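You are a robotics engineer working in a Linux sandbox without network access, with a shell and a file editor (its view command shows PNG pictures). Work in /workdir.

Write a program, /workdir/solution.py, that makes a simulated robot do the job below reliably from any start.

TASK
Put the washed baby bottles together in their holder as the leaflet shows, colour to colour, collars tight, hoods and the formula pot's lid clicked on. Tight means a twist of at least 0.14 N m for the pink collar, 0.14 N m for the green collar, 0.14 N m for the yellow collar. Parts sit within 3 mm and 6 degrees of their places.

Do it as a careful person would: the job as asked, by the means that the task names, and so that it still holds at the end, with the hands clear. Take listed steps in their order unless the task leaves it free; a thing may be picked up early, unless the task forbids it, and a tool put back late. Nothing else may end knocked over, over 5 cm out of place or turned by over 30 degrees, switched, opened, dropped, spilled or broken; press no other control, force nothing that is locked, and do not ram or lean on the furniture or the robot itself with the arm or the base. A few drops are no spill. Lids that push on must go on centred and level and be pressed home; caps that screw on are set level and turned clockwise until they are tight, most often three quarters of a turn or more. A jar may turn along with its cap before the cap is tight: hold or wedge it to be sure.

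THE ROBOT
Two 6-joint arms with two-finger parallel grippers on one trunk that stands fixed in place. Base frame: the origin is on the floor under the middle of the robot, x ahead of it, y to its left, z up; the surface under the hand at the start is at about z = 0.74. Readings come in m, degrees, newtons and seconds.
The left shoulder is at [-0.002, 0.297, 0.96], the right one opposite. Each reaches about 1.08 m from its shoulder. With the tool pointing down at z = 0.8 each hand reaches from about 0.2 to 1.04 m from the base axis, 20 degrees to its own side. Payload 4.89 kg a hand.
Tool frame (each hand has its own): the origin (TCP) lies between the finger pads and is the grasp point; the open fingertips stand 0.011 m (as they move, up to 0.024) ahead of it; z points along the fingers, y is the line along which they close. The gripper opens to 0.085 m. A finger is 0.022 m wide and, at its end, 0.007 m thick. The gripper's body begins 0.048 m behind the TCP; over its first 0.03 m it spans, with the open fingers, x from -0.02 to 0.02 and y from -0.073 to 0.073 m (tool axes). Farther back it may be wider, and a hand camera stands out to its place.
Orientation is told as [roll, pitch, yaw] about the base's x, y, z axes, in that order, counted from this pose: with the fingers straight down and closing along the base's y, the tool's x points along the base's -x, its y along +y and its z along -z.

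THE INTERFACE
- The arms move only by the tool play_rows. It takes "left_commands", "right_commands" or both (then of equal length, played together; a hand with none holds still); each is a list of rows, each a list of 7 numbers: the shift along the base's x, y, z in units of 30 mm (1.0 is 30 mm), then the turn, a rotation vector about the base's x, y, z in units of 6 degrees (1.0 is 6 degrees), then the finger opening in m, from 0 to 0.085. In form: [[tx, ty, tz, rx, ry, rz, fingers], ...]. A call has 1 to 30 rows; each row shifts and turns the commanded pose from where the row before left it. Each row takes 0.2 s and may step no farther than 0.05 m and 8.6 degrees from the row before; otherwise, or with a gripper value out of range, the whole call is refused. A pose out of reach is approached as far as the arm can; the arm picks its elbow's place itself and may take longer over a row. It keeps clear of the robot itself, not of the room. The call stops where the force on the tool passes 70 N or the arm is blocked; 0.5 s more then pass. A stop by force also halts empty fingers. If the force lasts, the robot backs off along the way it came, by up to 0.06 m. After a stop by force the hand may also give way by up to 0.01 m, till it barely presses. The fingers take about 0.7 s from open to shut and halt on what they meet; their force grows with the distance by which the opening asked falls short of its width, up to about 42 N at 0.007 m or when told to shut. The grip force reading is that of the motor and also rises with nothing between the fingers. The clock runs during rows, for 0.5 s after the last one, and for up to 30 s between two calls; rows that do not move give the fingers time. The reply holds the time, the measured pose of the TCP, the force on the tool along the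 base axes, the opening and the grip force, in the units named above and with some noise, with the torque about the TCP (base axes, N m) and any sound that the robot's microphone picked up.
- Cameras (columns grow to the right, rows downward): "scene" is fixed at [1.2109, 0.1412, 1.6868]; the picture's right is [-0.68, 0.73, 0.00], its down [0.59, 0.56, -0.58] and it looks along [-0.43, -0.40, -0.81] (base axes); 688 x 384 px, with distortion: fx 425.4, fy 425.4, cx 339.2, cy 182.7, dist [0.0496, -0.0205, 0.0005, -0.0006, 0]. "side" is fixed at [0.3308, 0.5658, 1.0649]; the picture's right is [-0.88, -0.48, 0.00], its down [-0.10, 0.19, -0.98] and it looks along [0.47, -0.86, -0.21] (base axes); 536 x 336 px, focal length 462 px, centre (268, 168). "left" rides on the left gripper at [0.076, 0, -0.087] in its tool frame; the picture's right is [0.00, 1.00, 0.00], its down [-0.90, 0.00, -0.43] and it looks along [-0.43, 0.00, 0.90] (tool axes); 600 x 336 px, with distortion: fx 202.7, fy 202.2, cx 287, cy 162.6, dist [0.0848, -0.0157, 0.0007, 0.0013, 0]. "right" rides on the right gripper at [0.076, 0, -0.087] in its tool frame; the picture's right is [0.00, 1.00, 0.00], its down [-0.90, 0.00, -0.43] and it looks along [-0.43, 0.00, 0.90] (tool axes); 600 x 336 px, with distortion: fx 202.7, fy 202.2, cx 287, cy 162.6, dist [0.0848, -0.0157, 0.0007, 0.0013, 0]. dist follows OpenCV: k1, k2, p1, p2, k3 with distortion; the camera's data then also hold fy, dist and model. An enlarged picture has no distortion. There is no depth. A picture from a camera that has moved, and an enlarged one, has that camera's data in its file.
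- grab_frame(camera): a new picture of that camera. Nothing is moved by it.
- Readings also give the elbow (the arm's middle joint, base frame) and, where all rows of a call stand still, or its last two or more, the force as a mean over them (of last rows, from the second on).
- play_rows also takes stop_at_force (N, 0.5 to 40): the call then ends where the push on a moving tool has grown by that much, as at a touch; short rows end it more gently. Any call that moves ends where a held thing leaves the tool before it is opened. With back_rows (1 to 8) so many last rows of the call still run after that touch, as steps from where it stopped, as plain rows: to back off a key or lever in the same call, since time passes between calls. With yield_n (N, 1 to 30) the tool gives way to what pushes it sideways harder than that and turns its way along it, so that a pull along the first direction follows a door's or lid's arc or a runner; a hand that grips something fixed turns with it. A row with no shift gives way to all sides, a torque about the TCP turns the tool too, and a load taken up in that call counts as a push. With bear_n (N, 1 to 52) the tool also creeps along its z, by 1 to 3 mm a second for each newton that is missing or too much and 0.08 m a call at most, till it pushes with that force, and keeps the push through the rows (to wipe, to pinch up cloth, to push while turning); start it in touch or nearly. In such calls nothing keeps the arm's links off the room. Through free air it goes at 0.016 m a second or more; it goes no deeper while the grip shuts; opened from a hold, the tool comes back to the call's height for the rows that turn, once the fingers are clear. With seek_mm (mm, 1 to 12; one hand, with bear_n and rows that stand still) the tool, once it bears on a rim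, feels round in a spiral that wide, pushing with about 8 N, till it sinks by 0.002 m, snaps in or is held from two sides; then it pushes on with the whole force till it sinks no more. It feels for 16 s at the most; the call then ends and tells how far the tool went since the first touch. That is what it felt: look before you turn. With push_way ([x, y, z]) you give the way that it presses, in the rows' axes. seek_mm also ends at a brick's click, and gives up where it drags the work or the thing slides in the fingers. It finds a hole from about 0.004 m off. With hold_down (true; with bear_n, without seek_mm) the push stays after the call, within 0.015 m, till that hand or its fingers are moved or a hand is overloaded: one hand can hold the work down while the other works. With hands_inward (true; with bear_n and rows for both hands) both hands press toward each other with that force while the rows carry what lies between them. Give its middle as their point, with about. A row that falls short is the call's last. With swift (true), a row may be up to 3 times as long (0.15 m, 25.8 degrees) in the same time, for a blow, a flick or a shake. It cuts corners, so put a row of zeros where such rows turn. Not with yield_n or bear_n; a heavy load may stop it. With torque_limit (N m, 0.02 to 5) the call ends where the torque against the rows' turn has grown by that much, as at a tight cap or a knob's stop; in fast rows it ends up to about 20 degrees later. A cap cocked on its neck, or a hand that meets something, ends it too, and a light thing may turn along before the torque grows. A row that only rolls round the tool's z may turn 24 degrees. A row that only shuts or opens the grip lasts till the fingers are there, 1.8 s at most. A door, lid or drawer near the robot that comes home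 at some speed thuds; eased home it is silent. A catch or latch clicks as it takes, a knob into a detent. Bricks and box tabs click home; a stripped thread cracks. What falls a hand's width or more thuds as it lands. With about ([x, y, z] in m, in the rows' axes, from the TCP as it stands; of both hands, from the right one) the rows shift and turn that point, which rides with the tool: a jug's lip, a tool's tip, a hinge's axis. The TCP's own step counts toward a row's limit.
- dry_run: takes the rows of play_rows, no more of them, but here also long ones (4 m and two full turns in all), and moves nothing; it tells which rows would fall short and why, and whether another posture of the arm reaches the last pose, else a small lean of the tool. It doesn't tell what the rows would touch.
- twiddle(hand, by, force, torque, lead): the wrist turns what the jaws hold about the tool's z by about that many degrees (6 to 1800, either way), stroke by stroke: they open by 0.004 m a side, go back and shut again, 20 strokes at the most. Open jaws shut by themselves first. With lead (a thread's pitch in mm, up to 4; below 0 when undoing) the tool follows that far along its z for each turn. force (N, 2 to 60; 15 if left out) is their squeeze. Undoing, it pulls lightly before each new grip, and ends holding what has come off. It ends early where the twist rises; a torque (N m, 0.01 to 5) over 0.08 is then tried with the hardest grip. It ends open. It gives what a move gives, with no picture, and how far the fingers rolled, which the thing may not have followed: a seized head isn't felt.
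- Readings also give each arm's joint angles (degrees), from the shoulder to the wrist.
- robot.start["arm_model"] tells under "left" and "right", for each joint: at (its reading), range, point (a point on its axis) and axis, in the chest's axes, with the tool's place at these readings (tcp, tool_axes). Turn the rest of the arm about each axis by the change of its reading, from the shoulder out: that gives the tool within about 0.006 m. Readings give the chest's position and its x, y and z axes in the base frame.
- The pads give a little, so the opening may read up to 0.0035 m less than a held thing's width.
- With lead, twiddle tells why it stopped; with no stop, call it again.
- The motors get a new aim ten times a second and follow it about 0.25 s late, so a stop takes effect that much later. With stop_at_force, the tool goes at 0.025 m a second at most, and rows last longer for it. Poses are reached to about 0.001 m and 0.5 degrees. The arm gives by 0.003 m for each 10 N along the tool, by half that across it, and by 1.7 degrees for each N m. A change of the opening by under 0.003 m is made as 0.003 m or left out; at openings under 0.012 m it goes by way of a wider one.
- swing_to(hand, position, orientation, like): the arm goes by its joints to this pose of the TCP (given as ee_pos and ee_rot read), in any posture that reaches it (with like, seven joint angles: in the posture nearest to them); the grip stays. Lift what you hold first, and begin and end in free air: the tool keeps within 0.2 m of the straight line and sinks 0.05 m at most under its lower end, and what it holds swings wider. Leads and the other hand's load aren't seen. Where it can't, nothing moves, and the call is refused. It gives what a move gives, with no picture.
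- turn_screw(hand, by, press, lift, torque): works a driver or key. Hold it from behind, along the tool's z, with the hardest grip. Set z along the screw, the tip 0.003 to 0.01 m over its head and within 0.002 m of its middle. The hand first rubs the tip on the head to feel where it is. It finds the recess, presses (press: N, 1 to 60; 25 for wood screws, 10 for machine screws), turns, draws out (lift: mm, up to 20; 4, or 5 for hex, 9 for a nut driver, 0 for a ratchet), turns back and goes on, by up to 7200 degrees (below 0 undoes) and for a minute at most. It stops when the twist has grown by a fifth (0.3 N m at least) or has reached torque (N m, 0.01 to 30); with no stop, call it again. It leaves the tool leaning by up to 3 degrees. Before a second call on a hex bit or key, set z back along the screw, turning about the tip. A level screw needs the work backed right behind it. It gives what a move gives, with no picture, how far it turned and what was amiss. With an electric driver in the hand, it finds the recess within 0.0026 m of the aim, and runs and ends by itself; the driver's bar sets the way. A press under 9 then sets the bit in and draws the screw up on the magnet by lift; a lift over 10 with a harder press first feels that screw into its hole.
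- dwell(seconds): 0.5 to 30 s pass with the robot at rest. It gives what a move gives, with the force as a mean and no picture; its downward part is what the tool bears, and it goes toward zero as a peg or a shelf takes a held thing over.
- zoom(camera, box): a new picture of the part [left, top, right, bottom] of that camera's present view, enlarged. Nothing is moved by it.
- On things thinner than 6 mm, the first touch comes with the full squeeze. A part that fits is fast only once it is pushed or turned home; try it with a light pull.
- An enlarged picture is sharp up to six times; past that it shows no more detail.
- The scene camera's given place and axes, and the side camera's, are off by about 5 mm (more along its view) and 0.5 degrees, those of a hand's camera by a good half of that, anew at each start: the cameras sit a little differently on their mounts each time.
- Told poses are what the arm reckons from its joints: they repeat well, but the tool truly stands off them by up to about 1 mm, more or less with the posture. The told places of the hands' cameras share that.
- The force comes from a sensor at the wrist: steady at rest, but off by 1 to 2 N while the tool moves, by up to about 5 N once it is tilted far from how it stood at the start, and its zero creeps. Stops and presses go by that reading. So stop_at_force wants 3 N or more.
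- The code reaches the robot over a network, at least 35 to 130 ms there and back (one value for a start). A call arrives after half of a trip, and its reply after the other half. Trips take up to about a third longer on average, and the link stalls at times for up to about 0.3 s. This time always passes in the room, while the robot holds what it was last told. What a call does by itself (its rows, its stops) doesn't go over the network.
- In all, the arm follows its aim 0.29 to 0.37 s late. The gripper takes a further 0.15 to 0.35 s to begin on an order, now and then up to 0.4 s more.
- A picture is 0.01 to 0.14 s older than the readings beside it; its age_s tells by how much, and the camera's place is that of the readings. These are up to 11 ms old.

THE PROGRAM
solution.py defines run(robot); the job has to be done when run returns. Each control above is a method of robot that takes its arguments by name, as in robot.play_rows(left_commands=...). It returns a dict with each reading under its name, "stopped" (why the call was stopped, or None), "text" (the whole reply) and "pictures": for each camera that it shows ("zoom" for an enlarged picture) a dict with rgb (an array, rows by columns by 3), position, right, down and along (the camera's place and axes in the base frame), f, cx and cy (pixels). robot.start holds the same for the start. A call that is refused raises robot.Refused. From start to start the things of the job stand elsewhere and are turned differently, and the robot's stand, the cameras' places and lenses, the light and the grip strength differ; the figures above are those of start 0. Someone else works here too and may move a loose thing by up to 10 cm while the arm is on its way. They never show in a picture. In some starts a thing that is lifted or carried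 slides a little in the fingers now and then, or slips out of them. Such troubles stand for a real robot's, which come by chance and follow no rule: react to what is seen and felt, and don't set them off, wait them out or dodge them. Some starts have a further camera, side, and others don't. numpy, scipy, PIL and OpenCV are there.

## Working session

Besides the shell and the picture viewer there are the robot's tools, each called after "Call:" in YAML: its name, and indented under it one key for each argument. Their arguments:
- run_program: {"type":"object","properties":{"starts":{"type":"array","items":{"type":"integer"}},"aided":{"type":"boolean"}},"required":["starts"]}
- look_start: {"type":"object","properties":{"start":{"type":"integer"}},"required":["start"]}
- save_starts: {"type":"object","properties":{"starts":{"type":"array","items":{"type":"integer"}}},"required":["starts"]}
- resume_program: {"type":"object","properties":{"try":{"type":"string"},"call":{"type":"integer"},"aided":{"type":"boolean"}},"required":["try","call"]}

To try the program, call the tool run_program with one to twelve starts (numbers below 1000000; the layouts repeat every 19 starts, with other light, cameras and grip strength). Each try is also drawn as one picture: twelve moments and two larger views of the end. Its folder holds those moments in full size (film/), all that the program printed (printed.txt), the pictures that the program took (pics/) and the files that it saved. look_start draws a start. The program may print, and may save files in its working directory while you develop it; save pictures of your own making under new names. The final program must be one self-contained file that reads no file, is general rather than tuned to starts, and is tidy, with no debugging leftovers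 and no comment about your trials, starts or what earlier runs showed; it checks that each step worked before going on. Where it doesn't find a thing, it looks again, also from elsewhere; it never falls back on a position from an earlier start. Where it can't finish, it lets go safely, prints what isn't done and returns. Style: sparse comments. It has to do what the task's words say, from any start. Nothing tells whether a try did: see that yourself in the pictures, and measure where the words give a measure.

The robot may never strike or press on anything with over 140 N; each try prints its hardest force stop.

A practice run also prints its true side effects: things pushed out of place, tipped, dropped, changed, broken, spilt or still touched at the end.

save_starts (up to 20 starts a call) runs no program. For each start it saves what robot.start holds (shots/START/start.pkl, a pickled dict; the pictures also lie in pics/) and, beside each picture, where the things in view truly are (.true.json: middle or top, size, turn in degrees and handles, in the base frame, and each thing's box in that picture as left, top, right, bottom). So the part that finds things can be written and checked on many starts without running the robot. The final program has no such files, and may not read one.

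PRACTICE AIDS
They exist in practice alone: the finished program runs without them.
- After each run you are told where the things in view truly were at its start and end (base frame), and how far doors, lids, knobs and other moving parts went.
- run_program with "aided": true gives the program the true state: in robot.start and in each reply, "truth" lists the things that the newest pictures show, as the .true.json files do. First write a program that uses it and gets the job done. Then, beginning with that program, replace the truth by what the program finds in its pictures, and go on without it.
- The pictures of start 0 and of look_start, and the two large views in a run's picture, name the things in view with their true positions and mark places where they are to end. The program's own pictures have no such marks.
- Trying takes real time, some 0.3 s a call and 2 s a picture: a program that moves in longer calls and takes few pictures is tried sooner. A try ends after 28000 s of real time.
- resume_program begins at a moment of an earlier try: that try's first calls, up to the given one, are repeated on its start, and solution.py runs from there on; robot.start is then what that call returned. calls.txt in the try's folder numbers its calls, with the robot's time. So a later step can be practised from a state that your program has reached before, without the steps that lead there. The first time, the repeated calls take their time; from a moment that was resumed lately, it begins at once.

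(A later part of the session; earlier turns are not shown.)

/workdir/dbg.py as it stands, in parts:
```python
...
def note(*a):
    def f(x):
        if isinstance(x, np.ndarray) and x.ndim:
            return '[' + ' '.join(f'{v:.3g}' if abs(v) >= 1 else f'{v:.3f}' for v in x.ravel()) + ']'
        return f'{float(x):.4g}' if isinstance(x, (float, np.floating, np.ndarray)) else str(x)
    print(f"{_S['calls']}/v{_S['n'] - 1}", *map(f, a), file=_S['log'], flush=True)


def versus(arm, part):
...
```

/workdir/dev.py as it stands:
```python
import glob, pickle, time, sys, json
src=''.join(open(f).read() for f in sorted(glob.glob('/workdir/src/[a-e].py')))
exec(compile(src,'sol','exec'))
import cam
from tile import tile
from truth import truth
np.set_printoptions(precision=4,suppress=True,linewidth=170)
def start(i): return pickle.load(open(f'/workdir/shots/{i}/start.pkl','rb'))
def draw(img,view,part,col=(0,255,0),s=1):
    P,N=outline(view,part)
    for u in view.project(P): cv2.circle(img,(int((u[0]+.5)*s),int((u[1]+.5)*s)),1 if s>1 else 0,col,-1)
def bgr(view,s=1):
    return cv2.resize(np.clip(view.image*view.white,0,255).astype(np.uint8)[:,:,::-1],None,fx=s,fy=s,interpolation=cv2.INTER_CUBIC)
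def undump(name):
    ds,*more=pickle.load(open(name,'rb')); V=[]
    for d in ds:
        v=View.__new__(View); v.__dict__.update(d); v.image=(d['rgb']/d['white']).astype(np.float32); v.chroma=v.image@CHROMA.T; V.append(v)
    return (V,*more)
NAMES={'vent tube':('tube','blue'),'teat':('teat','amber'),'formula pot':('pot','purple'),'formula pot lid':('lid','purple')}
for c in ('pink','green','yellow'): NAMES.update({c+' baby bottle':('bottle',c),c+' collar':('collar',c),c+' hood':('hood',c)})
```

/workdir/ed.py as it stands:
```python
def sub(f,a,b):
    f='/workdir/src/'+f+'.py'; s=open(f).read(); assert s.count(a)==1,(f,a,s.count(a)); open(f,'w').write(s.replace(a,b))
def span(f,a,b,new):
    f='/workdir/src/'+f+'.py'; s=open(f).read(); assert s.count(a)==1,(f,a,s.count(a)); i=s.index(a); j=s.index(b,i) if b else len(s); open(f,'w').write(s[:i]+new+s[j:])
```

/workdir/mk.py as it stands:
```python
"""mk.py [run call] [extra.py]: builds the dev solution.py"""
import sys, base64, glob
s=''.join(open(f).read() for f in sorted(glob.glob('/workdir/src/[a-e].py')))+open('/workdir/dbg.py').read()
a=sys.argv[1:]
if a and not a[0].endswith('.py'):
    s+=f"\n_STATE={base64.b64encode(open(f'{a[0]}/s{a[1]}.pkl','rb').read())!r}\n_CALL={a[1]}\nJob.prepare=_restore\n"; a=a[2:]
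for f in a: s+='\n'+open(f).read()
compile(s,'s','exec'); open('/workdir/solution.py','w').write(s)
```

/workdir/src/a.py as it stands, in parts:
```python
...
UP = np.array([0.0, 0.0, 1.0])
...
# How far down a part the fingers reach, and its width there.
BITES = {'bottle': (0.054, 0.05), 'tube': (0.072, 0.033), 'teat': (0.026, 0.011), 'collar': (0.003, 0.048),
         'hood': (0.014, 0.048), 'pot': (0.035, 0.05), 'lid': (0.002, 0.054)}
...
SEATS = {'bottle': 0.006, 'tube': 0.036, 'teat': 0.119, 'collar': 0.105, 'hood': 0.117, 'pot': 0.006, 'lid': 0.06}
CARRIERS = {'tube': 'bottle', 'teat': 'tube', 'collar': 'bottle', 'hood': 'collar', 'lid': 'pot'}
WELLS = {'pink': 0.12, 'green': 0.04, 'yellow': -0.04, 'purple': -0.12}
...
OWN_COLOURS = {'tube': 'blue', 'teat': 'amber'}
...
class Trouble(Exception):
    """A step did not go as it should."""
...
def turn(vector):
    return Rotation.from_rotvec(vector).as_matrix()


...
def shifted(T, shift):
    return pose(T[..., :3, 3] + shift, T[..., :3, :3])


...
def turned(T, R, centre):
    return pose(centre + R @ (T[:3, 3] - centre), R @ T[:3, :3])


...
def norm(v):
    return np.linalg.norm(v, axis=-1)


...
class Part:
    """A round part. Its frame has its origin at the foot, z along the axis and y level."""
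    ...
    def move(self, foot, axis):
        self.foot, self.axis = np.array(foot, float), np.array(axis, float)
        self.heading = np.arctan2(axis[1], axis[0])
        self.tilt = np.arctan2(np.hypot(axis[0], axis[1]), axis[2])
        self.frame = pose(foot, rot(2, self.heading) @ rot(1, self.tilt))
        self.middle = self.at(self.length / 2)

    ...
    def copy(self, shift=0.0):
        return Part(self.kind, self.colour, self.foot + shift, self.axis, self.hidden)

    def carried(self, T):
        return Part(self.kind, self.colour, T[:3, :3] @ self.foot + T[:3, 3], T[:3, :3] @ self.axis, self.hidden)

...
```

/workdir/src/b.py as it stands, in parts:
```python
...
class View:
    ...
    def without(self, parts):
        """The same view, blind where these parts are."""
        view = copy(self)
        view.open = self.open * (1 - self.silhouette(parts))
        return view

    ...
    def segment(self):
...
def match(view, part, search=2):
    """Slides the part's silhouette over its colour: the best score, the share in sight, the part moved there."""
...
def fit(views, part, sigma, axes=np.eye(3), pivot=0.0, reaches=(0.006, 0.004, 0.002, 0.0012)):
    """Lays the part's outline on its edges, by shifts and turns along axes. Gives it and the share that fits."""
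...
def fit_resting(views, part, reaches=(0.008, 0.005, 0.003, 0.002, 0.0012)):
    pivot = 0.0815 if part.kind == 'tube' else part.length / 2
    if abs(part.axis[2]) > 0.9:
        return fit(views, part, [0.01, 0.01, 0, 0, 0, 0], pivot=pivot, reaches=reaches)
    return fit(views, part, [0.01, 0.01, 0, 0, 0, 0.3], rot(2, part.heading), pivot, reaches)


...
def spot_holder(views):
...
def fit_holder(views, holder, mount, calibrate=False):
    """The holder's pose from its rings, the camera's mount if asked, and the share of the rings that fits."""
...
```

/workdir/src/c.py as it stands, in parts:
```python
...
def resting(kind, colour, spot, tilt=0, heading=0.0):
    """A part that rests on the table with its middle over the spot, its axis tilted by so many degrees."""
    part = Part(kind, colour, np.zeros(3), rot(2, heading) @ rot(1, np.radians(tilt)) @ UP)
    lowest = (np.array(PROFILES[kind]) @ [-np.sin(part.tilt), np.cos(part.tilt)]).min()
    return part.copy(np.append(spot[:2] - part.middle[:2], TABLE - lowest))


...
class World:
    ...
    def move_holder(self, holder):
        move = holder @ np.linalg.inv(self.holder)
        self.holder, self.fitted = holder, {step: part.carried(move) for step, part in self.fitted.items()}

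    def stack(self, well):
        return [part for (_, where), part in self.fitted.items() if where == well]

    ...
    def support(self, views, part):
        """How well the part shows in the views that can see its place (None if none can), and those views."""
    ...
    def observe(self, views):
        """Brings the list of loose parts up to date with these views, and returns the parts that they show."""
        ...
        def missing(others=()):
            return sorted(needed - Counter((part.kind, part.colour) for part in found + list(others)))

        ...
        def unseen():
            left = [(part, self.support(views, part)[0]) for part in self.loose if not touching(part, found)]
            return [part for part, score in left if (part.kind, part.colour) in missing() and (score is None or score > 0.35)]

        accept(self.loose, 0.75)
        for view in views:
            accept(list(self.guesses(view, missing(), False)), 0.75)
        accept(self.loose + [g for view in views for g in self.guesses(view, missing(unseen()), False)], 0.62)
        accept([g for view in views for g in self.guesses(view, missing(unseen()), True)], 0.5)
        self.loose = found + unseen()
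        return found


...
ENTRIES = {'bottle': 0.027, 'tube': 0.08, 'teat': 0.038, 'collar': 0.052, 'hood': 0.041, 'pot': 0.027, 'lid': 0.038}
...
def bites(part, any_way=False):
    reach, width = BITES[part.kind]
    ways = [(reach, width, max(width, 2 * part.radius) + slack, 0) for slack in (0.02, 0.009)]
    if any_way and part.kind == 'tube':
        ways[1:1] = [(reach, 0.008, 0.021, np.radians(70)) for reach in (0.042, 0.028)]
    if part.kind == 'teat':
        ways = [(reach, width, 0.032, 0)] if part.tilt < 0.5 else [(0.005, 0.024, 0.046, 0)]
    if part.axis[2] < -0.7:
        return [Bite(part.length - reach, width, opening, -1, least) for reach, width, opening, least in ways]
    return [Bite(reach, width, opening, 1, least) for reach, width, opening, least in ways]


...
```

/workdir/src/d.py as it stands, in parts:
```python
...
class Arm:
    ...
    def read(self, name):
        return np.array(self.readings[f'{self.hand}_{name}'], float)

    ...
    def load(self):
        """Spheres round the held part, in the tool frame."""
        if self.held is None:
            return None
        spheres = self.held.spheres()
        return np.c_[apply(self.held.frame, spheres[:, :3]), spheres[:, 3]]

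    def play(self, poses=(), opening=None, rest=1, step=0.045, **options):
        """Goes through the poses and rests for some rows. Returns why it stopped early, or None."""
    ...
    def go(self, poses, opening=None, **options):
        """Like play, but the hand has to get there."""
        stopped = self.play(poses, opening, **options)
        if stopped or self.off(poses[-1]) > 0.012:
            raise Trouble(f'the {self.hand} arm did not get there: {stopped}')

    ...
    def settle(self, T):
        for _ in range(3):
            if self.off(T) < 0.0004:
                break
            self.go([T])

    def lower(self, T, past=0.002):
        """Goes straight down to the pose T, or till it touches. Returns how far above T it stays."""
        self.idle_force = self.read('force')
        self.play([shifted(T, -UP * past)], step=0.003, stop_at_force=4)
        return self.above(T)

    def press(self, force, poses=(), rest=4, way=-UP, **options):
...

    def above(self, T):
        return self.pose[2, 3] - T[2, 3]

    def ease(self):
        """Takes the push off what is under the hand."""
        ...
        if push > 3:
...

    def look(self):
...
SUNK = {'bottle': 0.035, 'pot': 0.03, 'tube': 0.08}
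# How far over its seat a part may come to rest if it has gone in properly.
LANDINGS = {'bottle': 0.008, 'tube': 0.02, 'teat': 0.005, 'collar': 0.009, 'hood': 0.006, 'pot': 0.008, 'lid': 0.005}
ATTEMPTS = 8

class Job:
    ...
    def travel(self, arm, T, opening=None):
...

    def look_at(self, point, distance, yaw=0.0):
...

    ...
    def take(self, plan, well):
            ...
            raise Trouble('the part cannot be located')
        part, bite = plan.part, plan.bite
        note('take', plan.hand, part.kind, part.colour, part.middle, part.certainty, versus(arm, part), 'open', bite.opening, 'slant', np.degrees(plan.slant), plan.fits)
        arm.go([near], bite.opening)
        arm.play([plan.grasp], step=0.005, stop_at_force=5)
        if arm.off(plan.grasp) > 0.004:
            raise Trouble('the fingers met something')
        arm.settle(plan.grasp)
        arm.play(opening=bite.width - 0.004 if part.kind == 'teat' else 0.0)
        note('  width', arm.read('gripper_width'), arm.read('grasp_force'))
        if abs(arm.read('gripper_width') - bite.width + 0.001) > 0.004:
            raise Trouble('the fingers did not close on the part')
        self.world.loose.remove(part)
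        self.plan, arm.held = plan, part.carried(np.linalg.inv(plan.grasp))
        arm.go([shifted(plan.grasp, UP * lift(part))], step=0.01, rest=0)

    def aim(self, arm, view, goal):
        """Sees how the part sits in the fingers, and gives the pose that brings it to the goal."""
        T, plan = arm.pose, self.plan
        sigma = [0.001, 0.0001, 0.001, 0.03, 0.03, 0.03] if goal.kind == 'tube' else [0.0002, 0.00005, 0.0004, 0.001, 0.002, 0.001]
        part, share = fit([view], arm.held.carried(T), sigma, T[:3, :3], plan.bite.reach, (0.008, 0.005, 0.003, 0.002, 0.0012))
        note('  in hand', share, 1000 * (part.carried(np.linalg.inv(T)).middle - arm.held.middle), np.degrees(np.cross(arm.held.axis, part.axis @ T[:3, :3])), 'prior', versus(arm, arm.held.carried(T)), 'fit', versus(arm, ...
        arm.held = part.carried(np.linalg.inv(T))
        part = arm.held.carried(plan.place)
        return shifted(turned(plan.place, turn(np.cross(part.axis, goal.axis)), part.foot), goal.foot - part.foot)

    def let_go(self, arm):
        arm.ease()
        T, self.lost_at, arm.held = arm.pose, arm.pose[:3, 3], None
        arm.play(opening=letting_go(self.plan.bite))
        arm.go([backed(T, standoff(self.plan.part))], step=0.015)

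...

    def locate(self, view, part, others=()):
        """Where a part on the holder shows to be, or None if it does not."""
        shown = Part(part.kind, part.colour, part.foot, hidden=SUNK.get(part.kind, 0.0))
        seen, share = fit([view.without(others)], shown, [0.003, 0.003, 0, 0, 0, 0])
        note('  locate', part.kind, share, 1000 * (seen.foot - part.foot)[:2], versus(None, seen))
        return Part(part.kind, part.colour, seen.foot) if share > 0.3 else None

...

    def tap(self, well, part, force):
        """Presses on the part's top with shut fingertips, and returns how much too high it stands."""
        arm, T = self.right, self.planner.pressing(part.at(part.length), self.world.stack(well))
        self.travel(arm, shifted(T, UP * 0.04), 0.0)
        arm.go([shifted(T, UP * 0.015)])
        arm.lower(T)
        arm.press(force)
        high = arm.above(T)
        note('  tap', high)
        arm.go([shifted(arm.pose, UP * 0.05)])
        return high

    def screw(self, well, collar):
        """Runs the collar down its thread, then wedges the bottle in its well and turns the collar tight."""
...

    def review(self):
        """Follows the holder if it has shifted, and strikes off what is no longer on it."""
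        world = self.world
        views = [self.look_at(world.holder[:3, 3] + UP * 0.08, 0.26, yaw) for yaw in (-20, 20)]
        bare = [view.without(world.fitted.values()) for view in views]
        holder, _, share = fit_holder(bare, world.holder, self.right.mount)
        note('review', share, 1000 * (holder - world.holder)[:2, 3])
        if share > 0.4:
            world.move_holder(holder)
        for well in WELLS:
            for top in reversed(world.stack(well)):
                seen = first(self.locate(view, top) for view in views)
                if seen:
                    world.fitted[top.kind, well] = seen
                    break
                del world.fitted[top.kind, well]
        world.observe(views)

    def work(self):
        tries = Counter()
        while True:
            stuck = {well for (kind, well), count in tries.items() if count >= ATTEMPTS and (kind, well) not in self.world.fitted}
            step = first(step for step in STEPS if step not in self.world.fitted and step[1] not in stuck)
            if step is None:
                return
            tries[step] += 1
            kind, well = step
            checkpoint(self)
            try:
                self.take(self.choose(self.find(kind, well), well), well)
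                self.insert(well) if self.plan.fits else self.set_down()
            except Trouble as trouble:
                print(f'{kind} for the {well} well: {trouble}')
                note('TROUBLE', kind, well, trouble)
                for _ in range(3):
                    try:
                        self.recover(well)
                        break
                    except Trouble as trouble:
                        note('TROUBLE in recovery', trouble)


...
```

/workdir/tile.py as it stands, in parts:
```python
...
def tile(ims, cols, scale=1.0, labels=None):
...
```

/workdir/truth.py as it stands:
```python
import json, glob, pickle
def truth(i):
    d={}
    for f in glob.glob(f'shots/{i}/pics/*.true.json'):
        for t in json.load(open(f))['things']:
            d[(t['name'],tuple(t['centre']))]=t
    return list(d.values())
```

```bash
cd /workdir; grep -v "locate bottle\|width" runs/028_start1/log.txt | cut -c1-190 | sed -n '1,62p'
```

```text
9/v3 holder [0.658 -0.305] 0.8941 0.9542 [0.006 -0.001 -0.002] [0.003 -0.002 0.000]
23/v10 take right bottle pink [0.692 -0.685 0.795] 0.8794 err [1.2, -0.1, -0.0] tilt 0/0 open 0.07 slant 25 False
32/v11   in hand 0.9721 [-0.576 -0.033 -0.013] [0.014 -0.031 -0.006] prior err [0.1, -0.4, -0.6] tilt 0/0 fit err [0.5, -0.7, -0.4] tilt 0/0
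34/v11   set down [0.520 -0.160 0.795] 0.0001879
38/v12 take right bottle pink [0.520 -0.160 0.795] 0.8063 err [0.5, 0.2, 0.0] tilt 0/0 open 0.07 slant 0 True
47/v13   locate ring 1 [-0.998 0.102] T?
47/v13   in hand 0.8452 [-0.504 0.100 -0.276] [-0.127 -0.148 -0.000] prior err [0.5, 0.2, -0.2] tilt 0/1 fit err [1.0, -0.1, 0.1] tilt 0/1
52/v13   lowered 0.0001816 [-0.200 -0.500 1]
57/v15 take right bottle green [0.591 -0.061 0.795] 0.853 err [0.3, -0.4, -0.0] tilt 0/0 open 0.07 slant 0 True
66/v16   locate ring 1 [-0.252 0.098] T?
66/v16   in hand 0.8061 [-0.091 0.274 0.325] [0.015 0.160 0.000] prior err [0.5, -1.1, -0.6] tilt 0/0 fit err [0.7, -1.2, -0.9] tilt 0/0
71/v16   lowered -0.0006168 [0.500 -1.2 0.900]
80/v20 take right bottle yellow [0.573 -0.303 0.795] 0.785 err [0.4, -0.6, 0.0] tilt 0/0 open 0.07 slant 0 True
89/v21   locate ring 0.9865 [0.127 -0.312] T?
89/v21   in hand 0.8214 [-0.286 -0.110 -0.341] [-0.134 -0.038 0.000] prior err [0.6, -0.3, 0.5] tilt 0/0 fit err [0.7, -0.0, 0.9] tilt 0/0
94/v21   lowered 0.0006489 [-0.800 0.200 1.9]
99/v23 take right tube blue [0.788 0.044 0.752] 0.8547 err [0.9, -0.2, 0.7] tilt 80/80 open 0.054 slant 50 True
108/v24   in hand 0.8562 [0.087 -0.481 0.007] [0.284 -1.3 -0.339] prior err [-0.1, 0.0, -0.5] tilt 0/1 fit err [-0.2, -0.5, -0.6] tilt 1/1
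113/v24   lowered 0.00823 [-1.4 -0.800 0.500]
119/v24   tap -0.0004364
121/v25   locate tube 0.566 [0.559 -0.272] err [0.3, -0.3, 0.5] tilt 0/0
123/v26 take right tube blue [0.835 -0.020 0.752] 0.8717 err [0.9, -0.1, 0.7] tilt 80/81 open 0.021 slant -80 False
130/v27   in hand 0.9 [-1.15 -0.245 0.572] [-0.073 -0.888 -0.411] prior err [0.0, 0.5, 0.6] tilt 80/81 fit err [1.2, 0.3, 0.0] tilt 81/81
132/v27   set down [0.520 -0.160 0.752] -0.0001523
137/v28 take right tube blue [0.519 -0.160 0.752] 0.8667 err [-0.0, -0.2, 0.7] tilt 80/81 open 0.054 slant 40 True
143/v29   in hand 0.9448 [-0.200 -0.340 2.47] [0.422 0.828 -0.354] prior err [0.2, -0.6, 0.7] tilt 0/1 fit err [-0.4, 1.1, -1.0] tilt 1/1
148/v29   lowered 0.006452 [0.000 0.300 1.3]
154/v29   tap -0.0004364
156/v30   locate tube 0.6226 [0.497 0.598] err [0.8, -0.4, 0.5] tilt 0/0
159/v31 take right tube blue [0.783 -0.163 0.752] 0.8569 err [0.8, 0.1, 0.7] tilt 80/80 open 0.054 slant 80 False
169/v32   in hand 0.9241 [0.095 0.420 1.83] [-0.043 1.27 0.244] prior err [0.7, 0.4, 0.7] tilt 80/80 fit err [0.8, -0.0, -1.1] tilt 81/80
171/v32   set down [0.520 -0.160 0.752] -0.002367
175/v33 take right tube blue [0.520 -0.158 0.752] 0.8334 err [0.3, -0.8, 0.7] tilt 80/81 open 0.054 slant 40 True
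184/v34   in hand 0.8421 [0.356 -0.014 1.76] [0.229 -0.679 -0.193] prior err [0.4, -0.4, 0.1] tilt 0/1 fit err [-0.3, 0.0, -1.5] tilt 1/1
189/v34   lowered 0.006498 [0.100 0.100 1]
195/v34   tap -0.0002364
197/v35   locate tube 0.6667 [1.05 -0.293] err [0.4, -0.6, 0.5] tilt 0/0
199/v36 take right teat amber [0.506 -0.269 0.759] 0.9093 err [1.1, -0.5, -0.0] tilt 0/0 open 0.032 slant 0 True
208/v37   locate tube 0.7 [0.704 -0.646] err [1.0, -0.9, 0.5] tilt 0/0
208/v37   in hand 0.2708 [-0.546 -0.000 -0.950] [-0.000 -0.061 0.000] prior err [1.2, -0.1, -0.5] tilt 0/1 fit err [0.7, 0.1, 0.5] tilt 0/1
211/v37   lowered 0.01005 [0.200 0.300 0.800]
214/v38   locate tube 0.6897 [0.619 -0.578] err [0.9, -0.9, 0.5] tilt 0/0
214/v38   in hand 0.2609 [-0.404 -0.002 -0.690] [0.001 -0.047 0.000] prior err [0.2, -0.0, -0.4] tilt 0/0 fit err [-0.2, 0.1, 0.3] tilt 0/0
219/v38   lowered 0.01054 [-0.200 -0.800 0.400]
222/v39   locate tube 0.6857 [0.928 -0.339] err [1.2, -0.6, 0.5] tilt 0/0
222/v39   in hand 0.2609 [0.063 0.002 0.175] [-0.001 0.002 -0.000] prior err [0.5, 0.2, 0.6] tilt 0/1 fit err [0.6, 0.1, 0.5] tilt 0/1
225/v39   lowered 0.01046 [0.700 -0.700 0.200]
226/v39 TROUBLE teat pink the part does not go into its place
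229/v40   in hand 0.2391 [-0.082 0.001 -0.106] [-0.000 -0.012 -0.000] prior err [0.4, -0.3, 0.8] tilt 0/1 fit err [0.4, -0.3, 0.9] tilt 0/1
231/v40   set down [0.520 -0.160 0.759] 0.0005681
238/v42 review 0.9984 [-0.136 0.021]
238/v42   locate tube 0.7222 [1.65 0.081] err [1.8, -0.2, 0.5] tilt 0/0
238/v42   locate tube 1 [-0.835 -0.133] err [-0.2, -0.5, 0.5] tilt 0/0
238/v42   locate tube 0.7045 [-0.168 2.02] err [0.1, 1.5, 0.5] tilt 0/0
240/v43 take right teat amber [0.521 -0.160 0.759] 0.8888 err [1.0, -0.9, 0.0] tilt 0/0 open 0.032 slant 0 True
249/v44   locate tube 0.7586 [-1.08 -0.467] err [0.7, -0.6, 0.5] tilt 0/0
249/v44   in hand 0.2979 [-0.229 0.001 -0.270] [-0.002 -0.029 0.000] prior err [0.3, 0.9, -0.5] tilt 0/1 fit err [0.5, 1.1, -0.2] tilt 0/1
254/v44   lowered 0.00937 [0.200 0.000 0.700]
257/v45   locate tube 0.7812 [-1.13 -0.545] err [0.7, -0.7, 0.5] tilt 0/0
257/v45   in hand 0.2391 [-0.004 0.005 0.127] [-0.003 -0.005 -0.000] prior err [1.0, 1.4, -0.5] tilt 0/2 fit err [1.0, 1.4, -0.7] tilt 0/2
262/v45   lowered 0.008743 [-0.900 0.200 -0.400]
265/v46   locate tube 0.7241 [-1.68 0.126] err [0.1, -1.0, 0.5] tilt 0/0
```

```bash
cd /workdir; grep -n "take right collar" runs/028_start1/log.txt | head -1; awk '/take right collar/{f=1} f' runs/028_start1/log.txt | cut -c1-190 | head -16; echo; awk '/take right pot/{f=1} f' runs/028_start1/log.txt | cut -c1-190 | head -34
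```

```text
340:877/v149 take right collar yellow [0.747 -0.492 0.750] 0.9139 err [0.6, -0.0, 0.0] tilt 0/0 open 0.068 slant 0 True
877/v149 take right collar yellow [0.747 -0.492 0.750] 0.9139 err [0.6, -0.0, 0.0] tilt 0/0 open 0.068 slant 0 True
883/v149   width 0.0475 40.3
886/v150   locate bottle 0.6216 [13.5 -9.72] err [14.1, -9.9, -0.0] tilt 0/0
886/v150   in hand 0.4667 [0.663 0.032 1] [0.001 -0.010 -0.000] prior err [-1.1, 0.6, 0.3] tilt 0/0 fit err [-0.5, 0.2, -0.7] tilt 0/0
891/v150   lowered 0.05116 [-0.100 -0.100 0.200]
892/v150   seek 0.02976 [0.015 -0.851]  it sank and bears again, or i
895/v151   locate bottle 0.6697 [13.5 -9.53] err [14.2, -9.7, -0.0] tilt 0/0
895/v151   in hand 0.7467 [0.028 -0.021 0.196] [0.000 0.013 0.000] prior err [-2.0, 1.5, -0.4] tilt 0/44 fit err [-2.0, 1.5, -0.6] tilt 0/44
900/v151   lowered 0.03506 [0.700 0.400 1.1]
901/v151   seek 0.02626 [3.09 4.06] 
904/v152   locate bottle 0.6422 [13.7 -9.7] err [14.4, -9.9, -0.0] tilt 0/0
904/v152   in hand 0.5833 [-0.084 0.012 -1.4] [0.003 -0.016 -0.000] prior err [-1.2, 1.2, -0.2] tilt 0/49 fit err [-1.3, 1.2, 1.2] tilt 0/49
906/v152   lowered 0.03476 [0.100 -0.800 0.000]
907/v152   seek 0.02866 [-3.26 -0.242] 
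908/v152 TROUBLE collar yellow the part does not go into its place
911/v153   in hand 0.8286 [0.318 0.040 -0.437] [0.004 -0.044 -0.000] prior err [-2.2, 1.6, 1.2] tilt 0/50 fit err [-2.0, 1.4, 1.6] tilt 0/50

1231/v205 take right pot purple [0.493 -0.648 0.771] 0.8654 err [0.6, -0.3, -0.0] tilt 0/0 open 0.07 slant 10 True
1237/v205   width 0.0498 39.9
1240/v206   locate ring 1 [0.676 0.234] T?
1240/v206   in hand 0.8115 [-0.423 0.154 0.412] [-0.052 -0.045 0.009] prior err [0.5, -0.6, -0.8] tilt 0/0 fit err [0.9, -0.9, -1.1] tilt 0/0
1245/v206   lowered 0.02128 [-0.300 -1.3 1]
1246/v206   seek -0.0003161 [-1.69 -0.425]  it sank and bears again, or i
1249/v207   locate pot 0.69 [-1.9 0.126] err [1.2, -0.3, -0.0] tilt 0/0
1251/v208 take right lid purple [0.836 -0.574 0.747] 0.9202 T? open 0.074 slant 5 True
1257/v208   width 0.0551 39.8
1260/v209   locate pot 0.3333 [-6.93 12.8] err [-5.7, 12.5, 0.0] tilt 0/0
1260/v209   in hand 0.8621 [0.420 0.073 -0.462] [-0.001 -0.112 0.000] prior T? fit T?
1264/v209   lowered 0.008212 [0.700 -0.500 1]
1265/v209   seek 0.002612 [0.623 3.23] 
1266/v209   pressed -0.0006876 
1267/v209   pressed -0.01219 
1270/v210   locate pot 0.2317 [-7.31 12.8] err [-5.1, 13.5, 0.0] tilt 0/0
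1270/v210 TROUBLE lid purple the place for the part is not as it was
1273/v211   in hand 0.4762 [-1.09 0.007 -2.05] [0.001 0.072 -0.000] prior T? fit T?
1275/v211   set down [0.520 -0.280 0.746] 0.007953
1281/v213 review 0.994 [-1.42 -1.09]
1281/v213   locate tube 0.7963 [-0.178 0.414] err [1.3, -0.8, 0.5] tilt 0/0
1281/v213   locate tube 1 [0.096 0.178] err [-0.2, -0.8, 0.5] tilt 0/0
1281/v213   locate teat 0.5929 [-0.089 0.446] err [1.0, -0.1, -0.0] tilt 0/0
1281/v213   locate pot 0.5612 [1.02 -0.448] err [0.7, -0.8, 0.0] tilt 0/0
1283/v214 take right lid purple [0.515 -0.275 0.747] 0.9497 T? open 0.074 slant 0 True
1289/v214   width 0.0555 40.7
1292/v215   locate pot 0.3418 [-7.2 -12.4] err [-6.5, -13.2, 0.0] tilt 0/0
1292/v215   in hand 0.4944 [0.332 -0.102 -0.445] [0.015 -0.055 -0.000] prior T? fit T?
1297/v215   lowered 0.007616 [0.200 0.100 0.500]
1298/v215   seek 0.002316 [-3.14 2.23] 
1299/v215   pressed -0.0003836 
1300/v215   pressed -0.02128 
1303/v216   locate pot 0.3924 [-7.35 -11.7] err [-6.7, -13.5, 0.0] tilt 0/0
1303/v216   in hand 0.03571 [-0.117 -0.002 -0.200] [0.001 0.003 0.000] prior T? fit T?
```

```bash
cd /workdir; ls -l --time-style=full-iso runs/028_start{1,4}/{v0.pkl,log.txt,film.png} runs/027_start1/{v0.pkl,log.txt}| cut -c30-; cat > t26.py <<'E'
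from dev import *
ims=[];L=[]
for k in map(int,sys.argv[2:]):
    V,T,held,tr=undump(f'{sys.argv[1]}/v{k}.pkl'); v=V[0]
    img=bgr(v,2)
    if held: draw(img,v,Part(*held).carried(T),(0,255,0),2)
    ims.append(img[40:600,374:774]); L.append(k)
cv2.imwrite('v/a.png',tile(ims,4,1,L))
E
python t26.py runs/028_start1 37 150 151 209
```

```text
297 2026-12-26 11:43:41.976531981 +0000 runs/027_start1/log.txt
559 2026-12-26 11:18:00.101066491 +0000 runs/027_start1/v0.pkl
326 1970-01-01 00:00:00.000000000 +0000 runs/028_start1/film.png
200 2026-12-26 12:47:34.580715204 +0000 runs/028_start1/log.txt
559 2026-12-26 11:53:01.285309125 +0000 runs/028_start1/v0.pkl
040 1970-01-01 00:00:00.000000000 +0000 runs/028_start4/film.png
503 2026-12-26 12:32:02.080670624 +0000 runs/028_start4/log.txt
559 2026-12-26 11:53:00.356767671 +0000 runs/028_start4/v0.pkl
```

View /workdir/v/a.png

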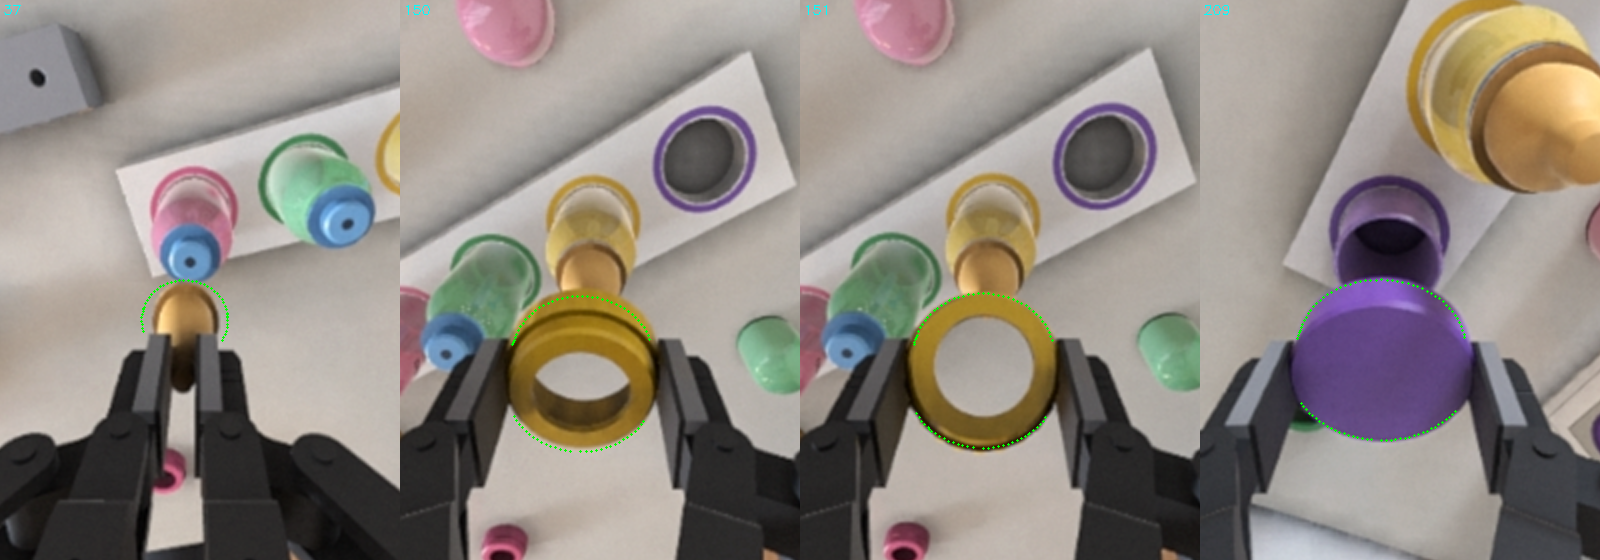

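```bash
cd /workdir; L=runs/028_start4/log.txt; grep -n "TROUBLE bottle" -B6 -A6 $L | cut -c1-170; echo; grep -n "slipped" -B6 -A16 $L | grep -v locate| cut -c1-190; echo; grep -n "did not get there" -B4 $L | head -12| cut -c1-190; python - <<'E'
import re
for f in ('1','4'):
    for l in open(f'/workdir/runs/028_start{f}/log.txt'):
        m=re.search(r'prior err (\[.*?\]) tilt (\d+)/(\d+)',l)
        if m and (max(map(abs,eval(m[1])))>2.3 or abs(int(m[2])-int(m[3]))>3): print(f,l[:12],m[0])
E
```

```text
9-45/v13   width 0.0491 30.8
10-48/v14   locate ring 0.9863 [-0.527 -0.503] T?
11-48/v14   in hand 0.4556 [0.230 -0.016 1.45] [0.059 0.109 -0.000] prior err [0.1, 0.3, 5.4] tilt 0/1 fit err [0.0, 0.1, 4.0] tilt 0/1
12-53/v14   lowered 0.004254 [0.800 -0.700 1.6]
13-54/v14   seek 0.003854 [-2.95 -0.790] 
14-58/v15   locate bottle 0.6056 [-1.66 -1.45] err [0.7, 0.4, -0.0] tilt 0/0
15:62/v17 TROUBLE bottle yellow the part is not where it was
16-68/v19 review 0.9987 [-3.38 -0.699]
17-68/v19   locate bottle 0.6241 [1.09 0.273] err [1.9, 1.7, -0.0] tilt 0/0
18-68/v19   locate bottle 0.4323 [3.29 1.57] err [1.1, 1.3, -0.0] tilt 0/0
19-70/v20 take right bottle yellow [0.718 -0.109 0.795] 0.6393 err [0.5, 1.3, -0.0] tilt 0/0 open 0.07 slant 0 True
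20-76/v20   width 0.0501 30.7
21-79/v21   locate ring 0.9459 [-0.001 -0.735] T?

245-621/v110 take right teat amber [0.460 -0.099 0.759] 0.9336 err [1.0, 0.8, 0.0] tilt 0/0 open 0.032 slant 0 True
246-627/v110   width 0.0092 12.8
247-629/v110    ! stopped in row 3 (right hand): the held thing left the tool; the commanded pose is now the measured one
248:629/v110 TROUBLE teat green the part slipped out of the fingers
249-635/v112 review 0.9985 [-0.067 -0.179]
253-639/v114 take right teat amber [0.712 0.223 0.759] 0.9303 err [0.8, 0.9, 0.0] tilt 0/0 open 0.032 slant 5 True
254-645/v114   width 0.0088 12.9
256-648/v115   in hand 0.2909 [0.165 -0.007 0.274] [0.001 0.017 -0.000] prior err [-1.3, 1.0, -0.8] tilt 0/4 fit err [-1.2, 0.9, -1.1] tilt 0/4
257-653/v115   lowered 0.009247 [0.100 0.200 -0.200]
259-656/v116   in hand 0.2075 [-0.007 0.003 0.042] [-0.002 -0.004 0.000] prior err [-0.2, 1.4, -0.6] tilt 0/0 fit err [-0.2, 1.4, -0.6] tilt 0/0
260-661/v116   lowered 0.008906 [0.100 -0.700 1.7]
262-664/v117   in hand 0.2075 [-0.046 0.001 0.012] [-0.001 -0.008 0.000] prior err [-0.3, 1.5, -1.0] tilt 0/0 fit err [-0.3, 1.5, -1.0] tilt 0/0
263-669/v117   lowered 0.008998 [-0.600 0.000 0.600]
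264-670/v117 TROUBLE teat green the part does not go into its place

351-841/v160   lowered 0.008082 [-0.600 0.900 1.7]
352-842/v160   seek -0.001318 [-1.22 -7.42]  it sank and bears again, or i
353-843/v160   pressed -0.01282 
354-844/v160   pressed -0.03042 
355:845/v160 TROUBLE lid purple the right arm did not get there: None
--
373-882/v167   lowered -0.001463 [-0.300 0.600 0.400]
374-883/v167   seek -0.02826 [1.77 -4.01] 
375-884/v167   pressed -0.02836 
376-885/v167   pressed -0.02846 
377:886/v167 TROUBLE lid purple the right arm did not get there: None
--
1 502/v86   in prior err [-1.1, 0.9, -0.4] tilt 0/4
1 552/v94   in prior err [1.3, -0.5, -0.1] tilt 0/4
1 674/v114   i prior err [-0.8, 0.2, -0.2] tilt 0/4
1 856/v145   i prior err [0.5, 1.5, -0.8] tilt 0/4
1 895/v151   i prior err [-2.0, 1.5, -0.4] tilt 0/44
1 904/v152   i prior err [-1.2, 1.2, -0.2] tilt 0/49
1 911/v153   i prior err [-2.2, 1.6, 1.2] tilt 0/50
1 937/v158   i prior err [-0.0, -0.3, -0.8] tilt 0/12
1 946/v159   i prior err [0.1, 0.1, 0.9] tilt 0/16
1 953/v160   i prior err [-0.5, 0.5, 1.5] tilt 0/20
1 981/v165   i prior err [0.2, 0.1, -1.0] tilt 0/19
1 990/v166   i prior err [-0.6, -0.5, 1.6] tilt 0/21
1 1000/v167    prior err [0.1, 0.2, 1.4] tilt 0/21
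1 1024/v172    prior err [0.7, 0.3, 0.3] tilt 0/9
1 1033/v173    prior err [1.1, -0.2, 1.3] tilt 0/10
1 1043/v174    prior err [1.0, -0.2, 1.8] tilt 0/10
1 1070/v179    prior err [0.1, -0.1, 0.7] tilt 0/10
1 1076/v180    prior err [-0.1, 0.1, 1.1] tilt 0/15
1 1083/v181    prior err [-0.1, -0.4, 1.7] tilt 0/18
1 1111/v186    prior err [0.3, -0.5, 0.1] tilt 0/11
1 1120/v187    prior err [1.1, -0.2, 0.7] tilt 0/17
1 1130/v188    prior err [0.3, -0.7, 1.5] tilt 0/19
1 1158/v193    prior err [-0.5, 0.8, -0.5] tilt 0/12
1 1167/v194    prior err [-0.5, 0.2, 0.2] tilt 0/17
1 1175/v195    prior err [-0.8, 0.2, 0.6] tilt 0/19
1 1202/v200    prior err [0.6, -0.3, 0.1] tilt 0/6
1 1211/v201    prior err [0.8, -0.7, 0.3] tilt 0/7
1 1221/v202    prior err [1.1, -1.0, 1.0] tilt 0/7
4 48/v14   in  prior err [0.1, 0.3, 5.4] tilt 0/1
4 96/v24   in  prior err [-0.4, 0.6, 2.4] tilt 0/1
4 542/v97   in prior err [1.0, -0.0, -1.3] tilt 0/4
4 648/v115   i prior err [-1.3, 1.0, -0.8] tilt 0/4
```

```bash
cd /workdir; cat > t27.py <<'E'
from dev import *
ims=[]
for k in (16,17,20):
    V,T,held,tr=undump(f'runs/028_start4/v{k}.pkl'); v=V[0]; v.segment()
    p=resting('bottle','yellow',np.array([0.717,-0.11,0]))
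    print(k,match(v,p)[:2],fit_resting([v],p)[1],fit_resting([v],p)[0].middle)
    a=bgr(v,2); draw(a,v,p,(0,255,0),2); m=cv2.resize(v.masks['yellow']*255,None,fx=2,fy=2,interpolation=0)
    ims+= [a[:500,374:774], np.dstack([m]*3)[:500,374:774]]
cv2.imwrite('v/a.png',tile(ims,6,0.66))
E
python t27.py
```

```text
16 (np.float32(0.62608695), 1.0) 0.968609865470852 [ 0.7175 -0.1089  0.795 ]
17 (np.float32(0.609356), 1.0) 0.9327354260089686 [ 0.7176 -0.1088  0.795 ]
20 (np.float32(0.6289855), 1.0) 0.9641255605381166 [ 0.7175 -0.1087  0.795 ]
```

View /workdir/v/a.png

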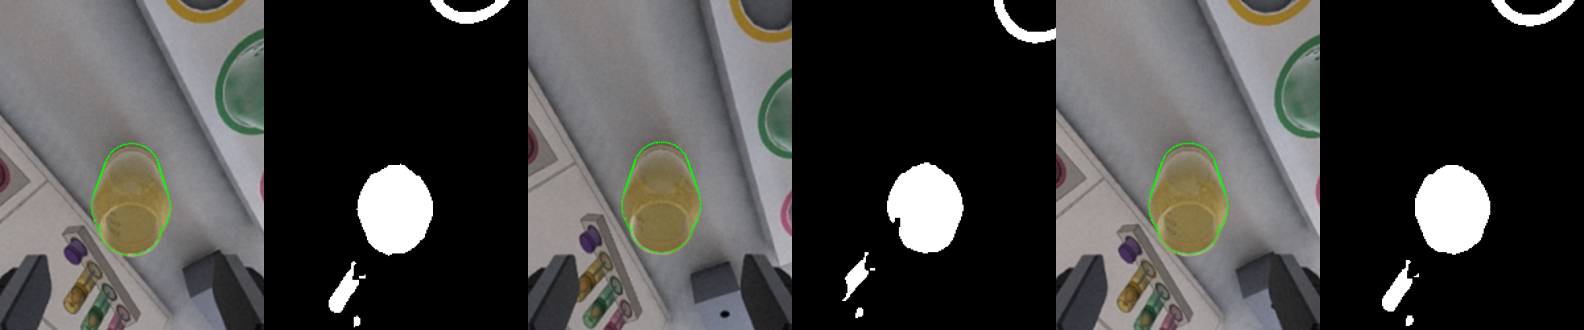

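```bash
cd /workdir; python - <<'E'
from ed import *
sub('a',"'teat': (0.026, 0.011)","'teat': (0.005, 0.026)")
sub('a',"CARRIERS = {'tube': 'bottle', 'teat': 'tube', 'collar': 'bottle', 'hood': 'collar', 'lid': 'pot'}","CARRIERS = {'teat': 'tube', 'collar': 'teat', 'hood': 'collar'}")
sub('c',"""    if part.kind == 'teat':
        ways = [(reach, width, 0.032, 0)] if part.tilt < 0.5 else [(0.005, 0.024, 0.046, 0)]
""","")
sub('c',"""        self.loose = found + unseen()
""","""        for part in unseen():
            score, seeing = self.support(views, part)
            part, share = fit_resting(seeing, part) if seeing else (part, 0)
            if share > 0.65 and (part.kind, part.colour) in missing():
                found.append(part)
                part.certainty = score
        self.loose = found + unseen()
""")
span('d',"    def aim(self","    def let_go",'''    def aim(self, arm, view, goal):
        """Sees how the part sits in the fingers, and gives the pose that brings it to the goal."""
        T, plan = arm.pose, self.plan
        prior = arm.held.carried(T)
        sigma = [0.001, 0.0001, 0.001, 0.03, 0.03, 0.03] if goal.kind == 'tube' else [0.0002, 0.00005, 0.0006, 0.001, 0.002, 0.001]
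        fits = [fit([view], prior.copy(-UP * slide), sigma, T[:3, :3], plan.bite.reach, (0.004, 0.003, 0.002, 0.0012))
                for slide in (0, 0.003, 0.006, 0.009, 0.013)]
        part, share = max(fits, key=lambda f: f[1] - 15 * norm(f[0].middle - prior.middle))
        note('  in hand', share, 1000 * (part.middle - prior.middle), 'prior', versus(arm, prior), 'fit', versus(arm, part))
        arm.held = part.carried(np.linalg.inv(T))
        part = arm.held.carried(plan.place)
        return shifted(turned(plan.place, turn(np.cross(part.axis, goal.axis)), part.foot), goal.foot - part.foot)

''')
span('d',"    def locate(self","    def tap(self",'''    def track(self, views):
        """Follows the holder by its rings, as it may shift under the work."""
        world, held = self.world, [self.right.held.carried(self.right.pose)] if self.right.held else []
        bare = [view.without([*world.fitted.values(), *held]) for view in views]
        holder, _, share = fit_holder(bare, world.holder, self.right.mount)
        note('  track', share, 1000 * (holder - world.holder)[:2, 3])
        if share > 0.5:
            world.move_holder(holder)
        return share > 0.5

    def confirm(self, views, kind, well):
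        """Tells whether a part on top of its stack is there, and notes just where."""
        part = self.world.fitted[kind, well]
        shown = Part(kind, part.colour, part.foot, hidden=SUNK.get(kind, 0.0))
        seen, share = fit(views, shown, [0.0005, 0.0005, 0, 0, 0, 0], reaches=(0.003, 0.002, 0.0012))
        note('  confirm', kind, share, 1000 * (seen.foot - part.foot)[:2], versus(None, seen))
        if share > 0.3 and norm(seen.foot - part.foot) < 0.004:
            part.move(seen.foot, UP)
        return share > 0.3

    def insert(self, well):
        arm, kind = self.right, self.plan.part.kind
        self.travel(arm, shifted(self.plan.place, UP * (ENTRIES[kind] + 0.03)))
        view = arm.look()
        if not self.track([view]):
            raise Trouble('the holder is not where it was')
        if kind == 'teat' and not self.confirm([view.without([arm.held.carried(arm.pose)])], 'tube', well):
            raise Trouble('the vent tube is not in its bottle')
        goal = self.world.seat(kind, well)
        T = self.aim(arm, view, goal)
        arm.go([shifted(T, UP * (ENTRIES[kind] + 0.006))])
        arm.settle(shifted(T, UP * (ENTRIES[kind] + 0.006)))
        if not self.land(kind, T):
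            arm.go([shifted(arm.pose, UP * (ENTRIES[kind] + 0.02 - arm.above(T)))], step=0.01)
            raise Trouble('the part does not go into its place')
        part = arm.held.carried(arm.pose)
        self.world.fitted[kind, well] = goal
        self.let_go(arm)
        if kind == 'tube':
            self.tap(well, goal, 5)
        if kind == 'collar':
            self.screw(well, Part(kind, well, part.foot))
        if kind in CARRIERS.values():
            view = arm.look()
            self.track([view])
            if not self.confirm([view], kind, well) and kind != 'collar':
                raise Trouble('the part did not stay in its place')

    def land(self, kind, T):
        """Lowers the held part onto its seat, and tells whether it got there."""
        arm, (home, caught) = self.right, LANDINGS[kind]
        short = arm.lower(T, 0.002 if kind in ('tube', 'teat') else 0.008)
        note('  lowered', short, arm.read('force') - arm.idle_force)
        if short > caught:
            return False
        if kind == 'teat':
            return self.seat_teat(T)
        if kind in ('collar', 'hood', 'lid') or short > home:
            arm.press(6, seek_mm=4)
            note('  seek', arm.above(T), 1000 * (arm.pose - T)[:2, 3], (arm.readings['stopped'] or '')[30:60])
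        if kind not in ('hood', 'lid') or arm.above(T) > home:
            return -0.007 < arm.above(T) < home
        arm.heard = ''
        arm.press(26, rest=10)
        note('  pressed', arm.above(T), arm.heard)
        return 'snap' in arm.heard or 'click' in arm.heard

    def seat_teat(self, T):
        """Squeezed, a teat does not go over the vent tube: the fingers let it drop, then feel for its flange."""
        arm, seat = self.right, shifted(T, UP * (self.plan.place[2, 3] - T[2, 3] - 0.002))
        arm.ease()
        arm.play(opening=0.029, rest=2)
        high = arm.lower(seat, 0.002)
        note('  flange', high, arm.read('force') - arm.idle_force)
        if high > 0.0035:
            arm.play([shifted(arm.pose, UP * 0.003)])
            arm.play(opening=TEAT_GRIP)
        return high <= 0.0035

''')
span('d',"# How far over its seat a part may come","ATTEMPTS",'''# How far over its seat a part may come to rest: when it has gone in, and when it is only caught on an edge.
LANDINGS = {'bottle': (0.012, 0.035), 'tube': (0.025, 0.025), 'teat': (0.014, 0.014), 'collar': (0.01, 0.022),
            'hood': (0.008, 0.016), 'pot': (0.012, 0.035), 'lid': (0.007, 0.014)}
TEAT_GRIP = 0.0225
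''')
sub('d',"opening=bite.width - 0.004 if part.kind == 'teat' else 0.0","opening=TEAT_GRIP if part.kind == 'teat' else 0.0")
span('d',"    def review(self","    def work(self",'''    def review(self):
        """Follows the holder if it has shifted, and strikes off what has come off it."""
        world = self.world
        views = [self.look_at(world.holder[:3, 3] + UP * 0.08, 0.26, yaw) for yaw in (-20, 20)]
        if not self.track(views):
            world.move_holder(spot_holder(views)[0])
            self.track(views)
        for well in WELLS:
            for top in reversed(world.stack(well)):
                if top.kind not in OWN_COLOURS or self.confirm(views, top.kind, well):
                    break
                del world.fitted[top.kind, well]
        world.observe(views)

''')
sub('d',"ATTEMPTS = 8","ATTEMPTS = 5")
E
grep -n "LANDINGS\|TEAT_GRIP" src/d.py | head; python mk.py; cat > t28.py <<'E'
from dev import *
# offline check of track() on hover views
import re
for run in ('028_start1','028_start4'):
    out=[]
    S=sorted(int(f.split('/s')[-1][:-4]) for f in glob.glob(f'runs/{run}/s[0-9]*.pkl'))
    for l in open(f'runs/{run}/log.txt'):
        m=re.match(r'(\d+)/v(\d+) +locate',l)
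        if not m: continue
        c,k=int(m[1]),int(m[2]); V,T,held,tr=undump(f'runs/{run}/v{k}.pkl')
        if not held or k%3: continue
        d=pickle.load(open(f'runs/{run}/s{max(s for s in S if s<=c)}.pkl','rb'))
        v=V[0].without([Part(*p) for p in d['fitted'].values()]+[Part(*held).carried(T)])
        h,_,sh=fit_holder([v],d['holder'],d['arms']['right'][0])
        out.append(f"{k}:{sh:.2f}{np.round(1000*(h-d['holder'])[:2,3],1)}")
    print(' '.join(out))
E
python t28.py
```

```text
118:LANDINGS = {'bottle': (0.012, 0.035), 'tube': (0.025, 0.025), 'teat': (0.014, 0.014), 'collar': (0.01, 0.022),
120:TEAT_GRIP = 0.0225
212:        arm.play(opening=TEAT_GRIP if part.kind == 'teat' else 0.0)
299:        arm, (home, caught) = self.right, LANDINGS[kind]
325:            arm.play(opening=TEAT_GRIP)
21:0.99[ 0.2 -0.1] 24:0.00[0. 0.] 39:0.97[-0.6  0.1] 45:0.99[-0.8 -0.4] 51:0.98[-0.7 -0.2] 60:0.99[-0.6  0. ] 66:0.99[-0.7 -0.2] 72:0.96[-0.6  0.1] 81:0.99[-0.6 -0. ] 87:0.99[-0.6 -0.2] 93:1.00[-0.  -0.4] 102:1.00[-0.3 -0.2] 108:1.00[-0.  -0.2] 114:1.00[-0.2 -0. ] 126:1.00[-0.2 -0.1] 132:1.00[-0.2 -0. ] 138:1.00[-0.5  0.1] 147:1.00[ 0.  -0.1] 150:1.00[ 0.4 -0. ] 159:1.00[ 0.4 -0.2] 165:1.00[0.6 0. ] 171:1.00[0.3 0. ] 180:1.00[ 0.5 -0.4] 186:1.00[ 0.6 -0.1] 192:1.00[0.5 0. ] 201:1.00[0.5 0. ] 210:0.93[-0.4 -1.1] 216:0.99[0.5 0.6] 222:0.99[ 0.7 -0. ] 237:0.99[ 1.1 -0.1] 243:0.98[2.1 0.1] 249:0.99[ 0.8 -0.1]
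21:1.00[ 0.3 -0.4] 24:0.00[0. 0.] 36:0.96[-0.8 -0.7] 42:0.98[-0.7 -0.4] 48:0.98[-0.6 -0.2] 57:0.97[-0.7 -0.2] 63:0.99[-0.5  0.1] 69:0.98[-0.7 -0. ] 78:0.99[-0.5 -0.1] 84:0.99[-0.6 -0. ] 90:1.00[-0.2  0. ] 99:1.00[-0.1 -0.2] 105:1.00[-0.2  0. ] 117:0.99[-0.1 -0.1] 174:0.99[ 1.1 -0.3] 180:0.99[ 0.8 -0.3] 189:0.99[ 1.2 -0.4] 204:0.99[ 0.6 -0.4]
```

```bash
cd /workdir; python - <<'E'
from ed import *
sub('d',"if not self.track([view]):\n            raise","if not self.track([view]) and kind != 'tube':\n            raise")
E
python mk.py
```

```text
(no output)
```

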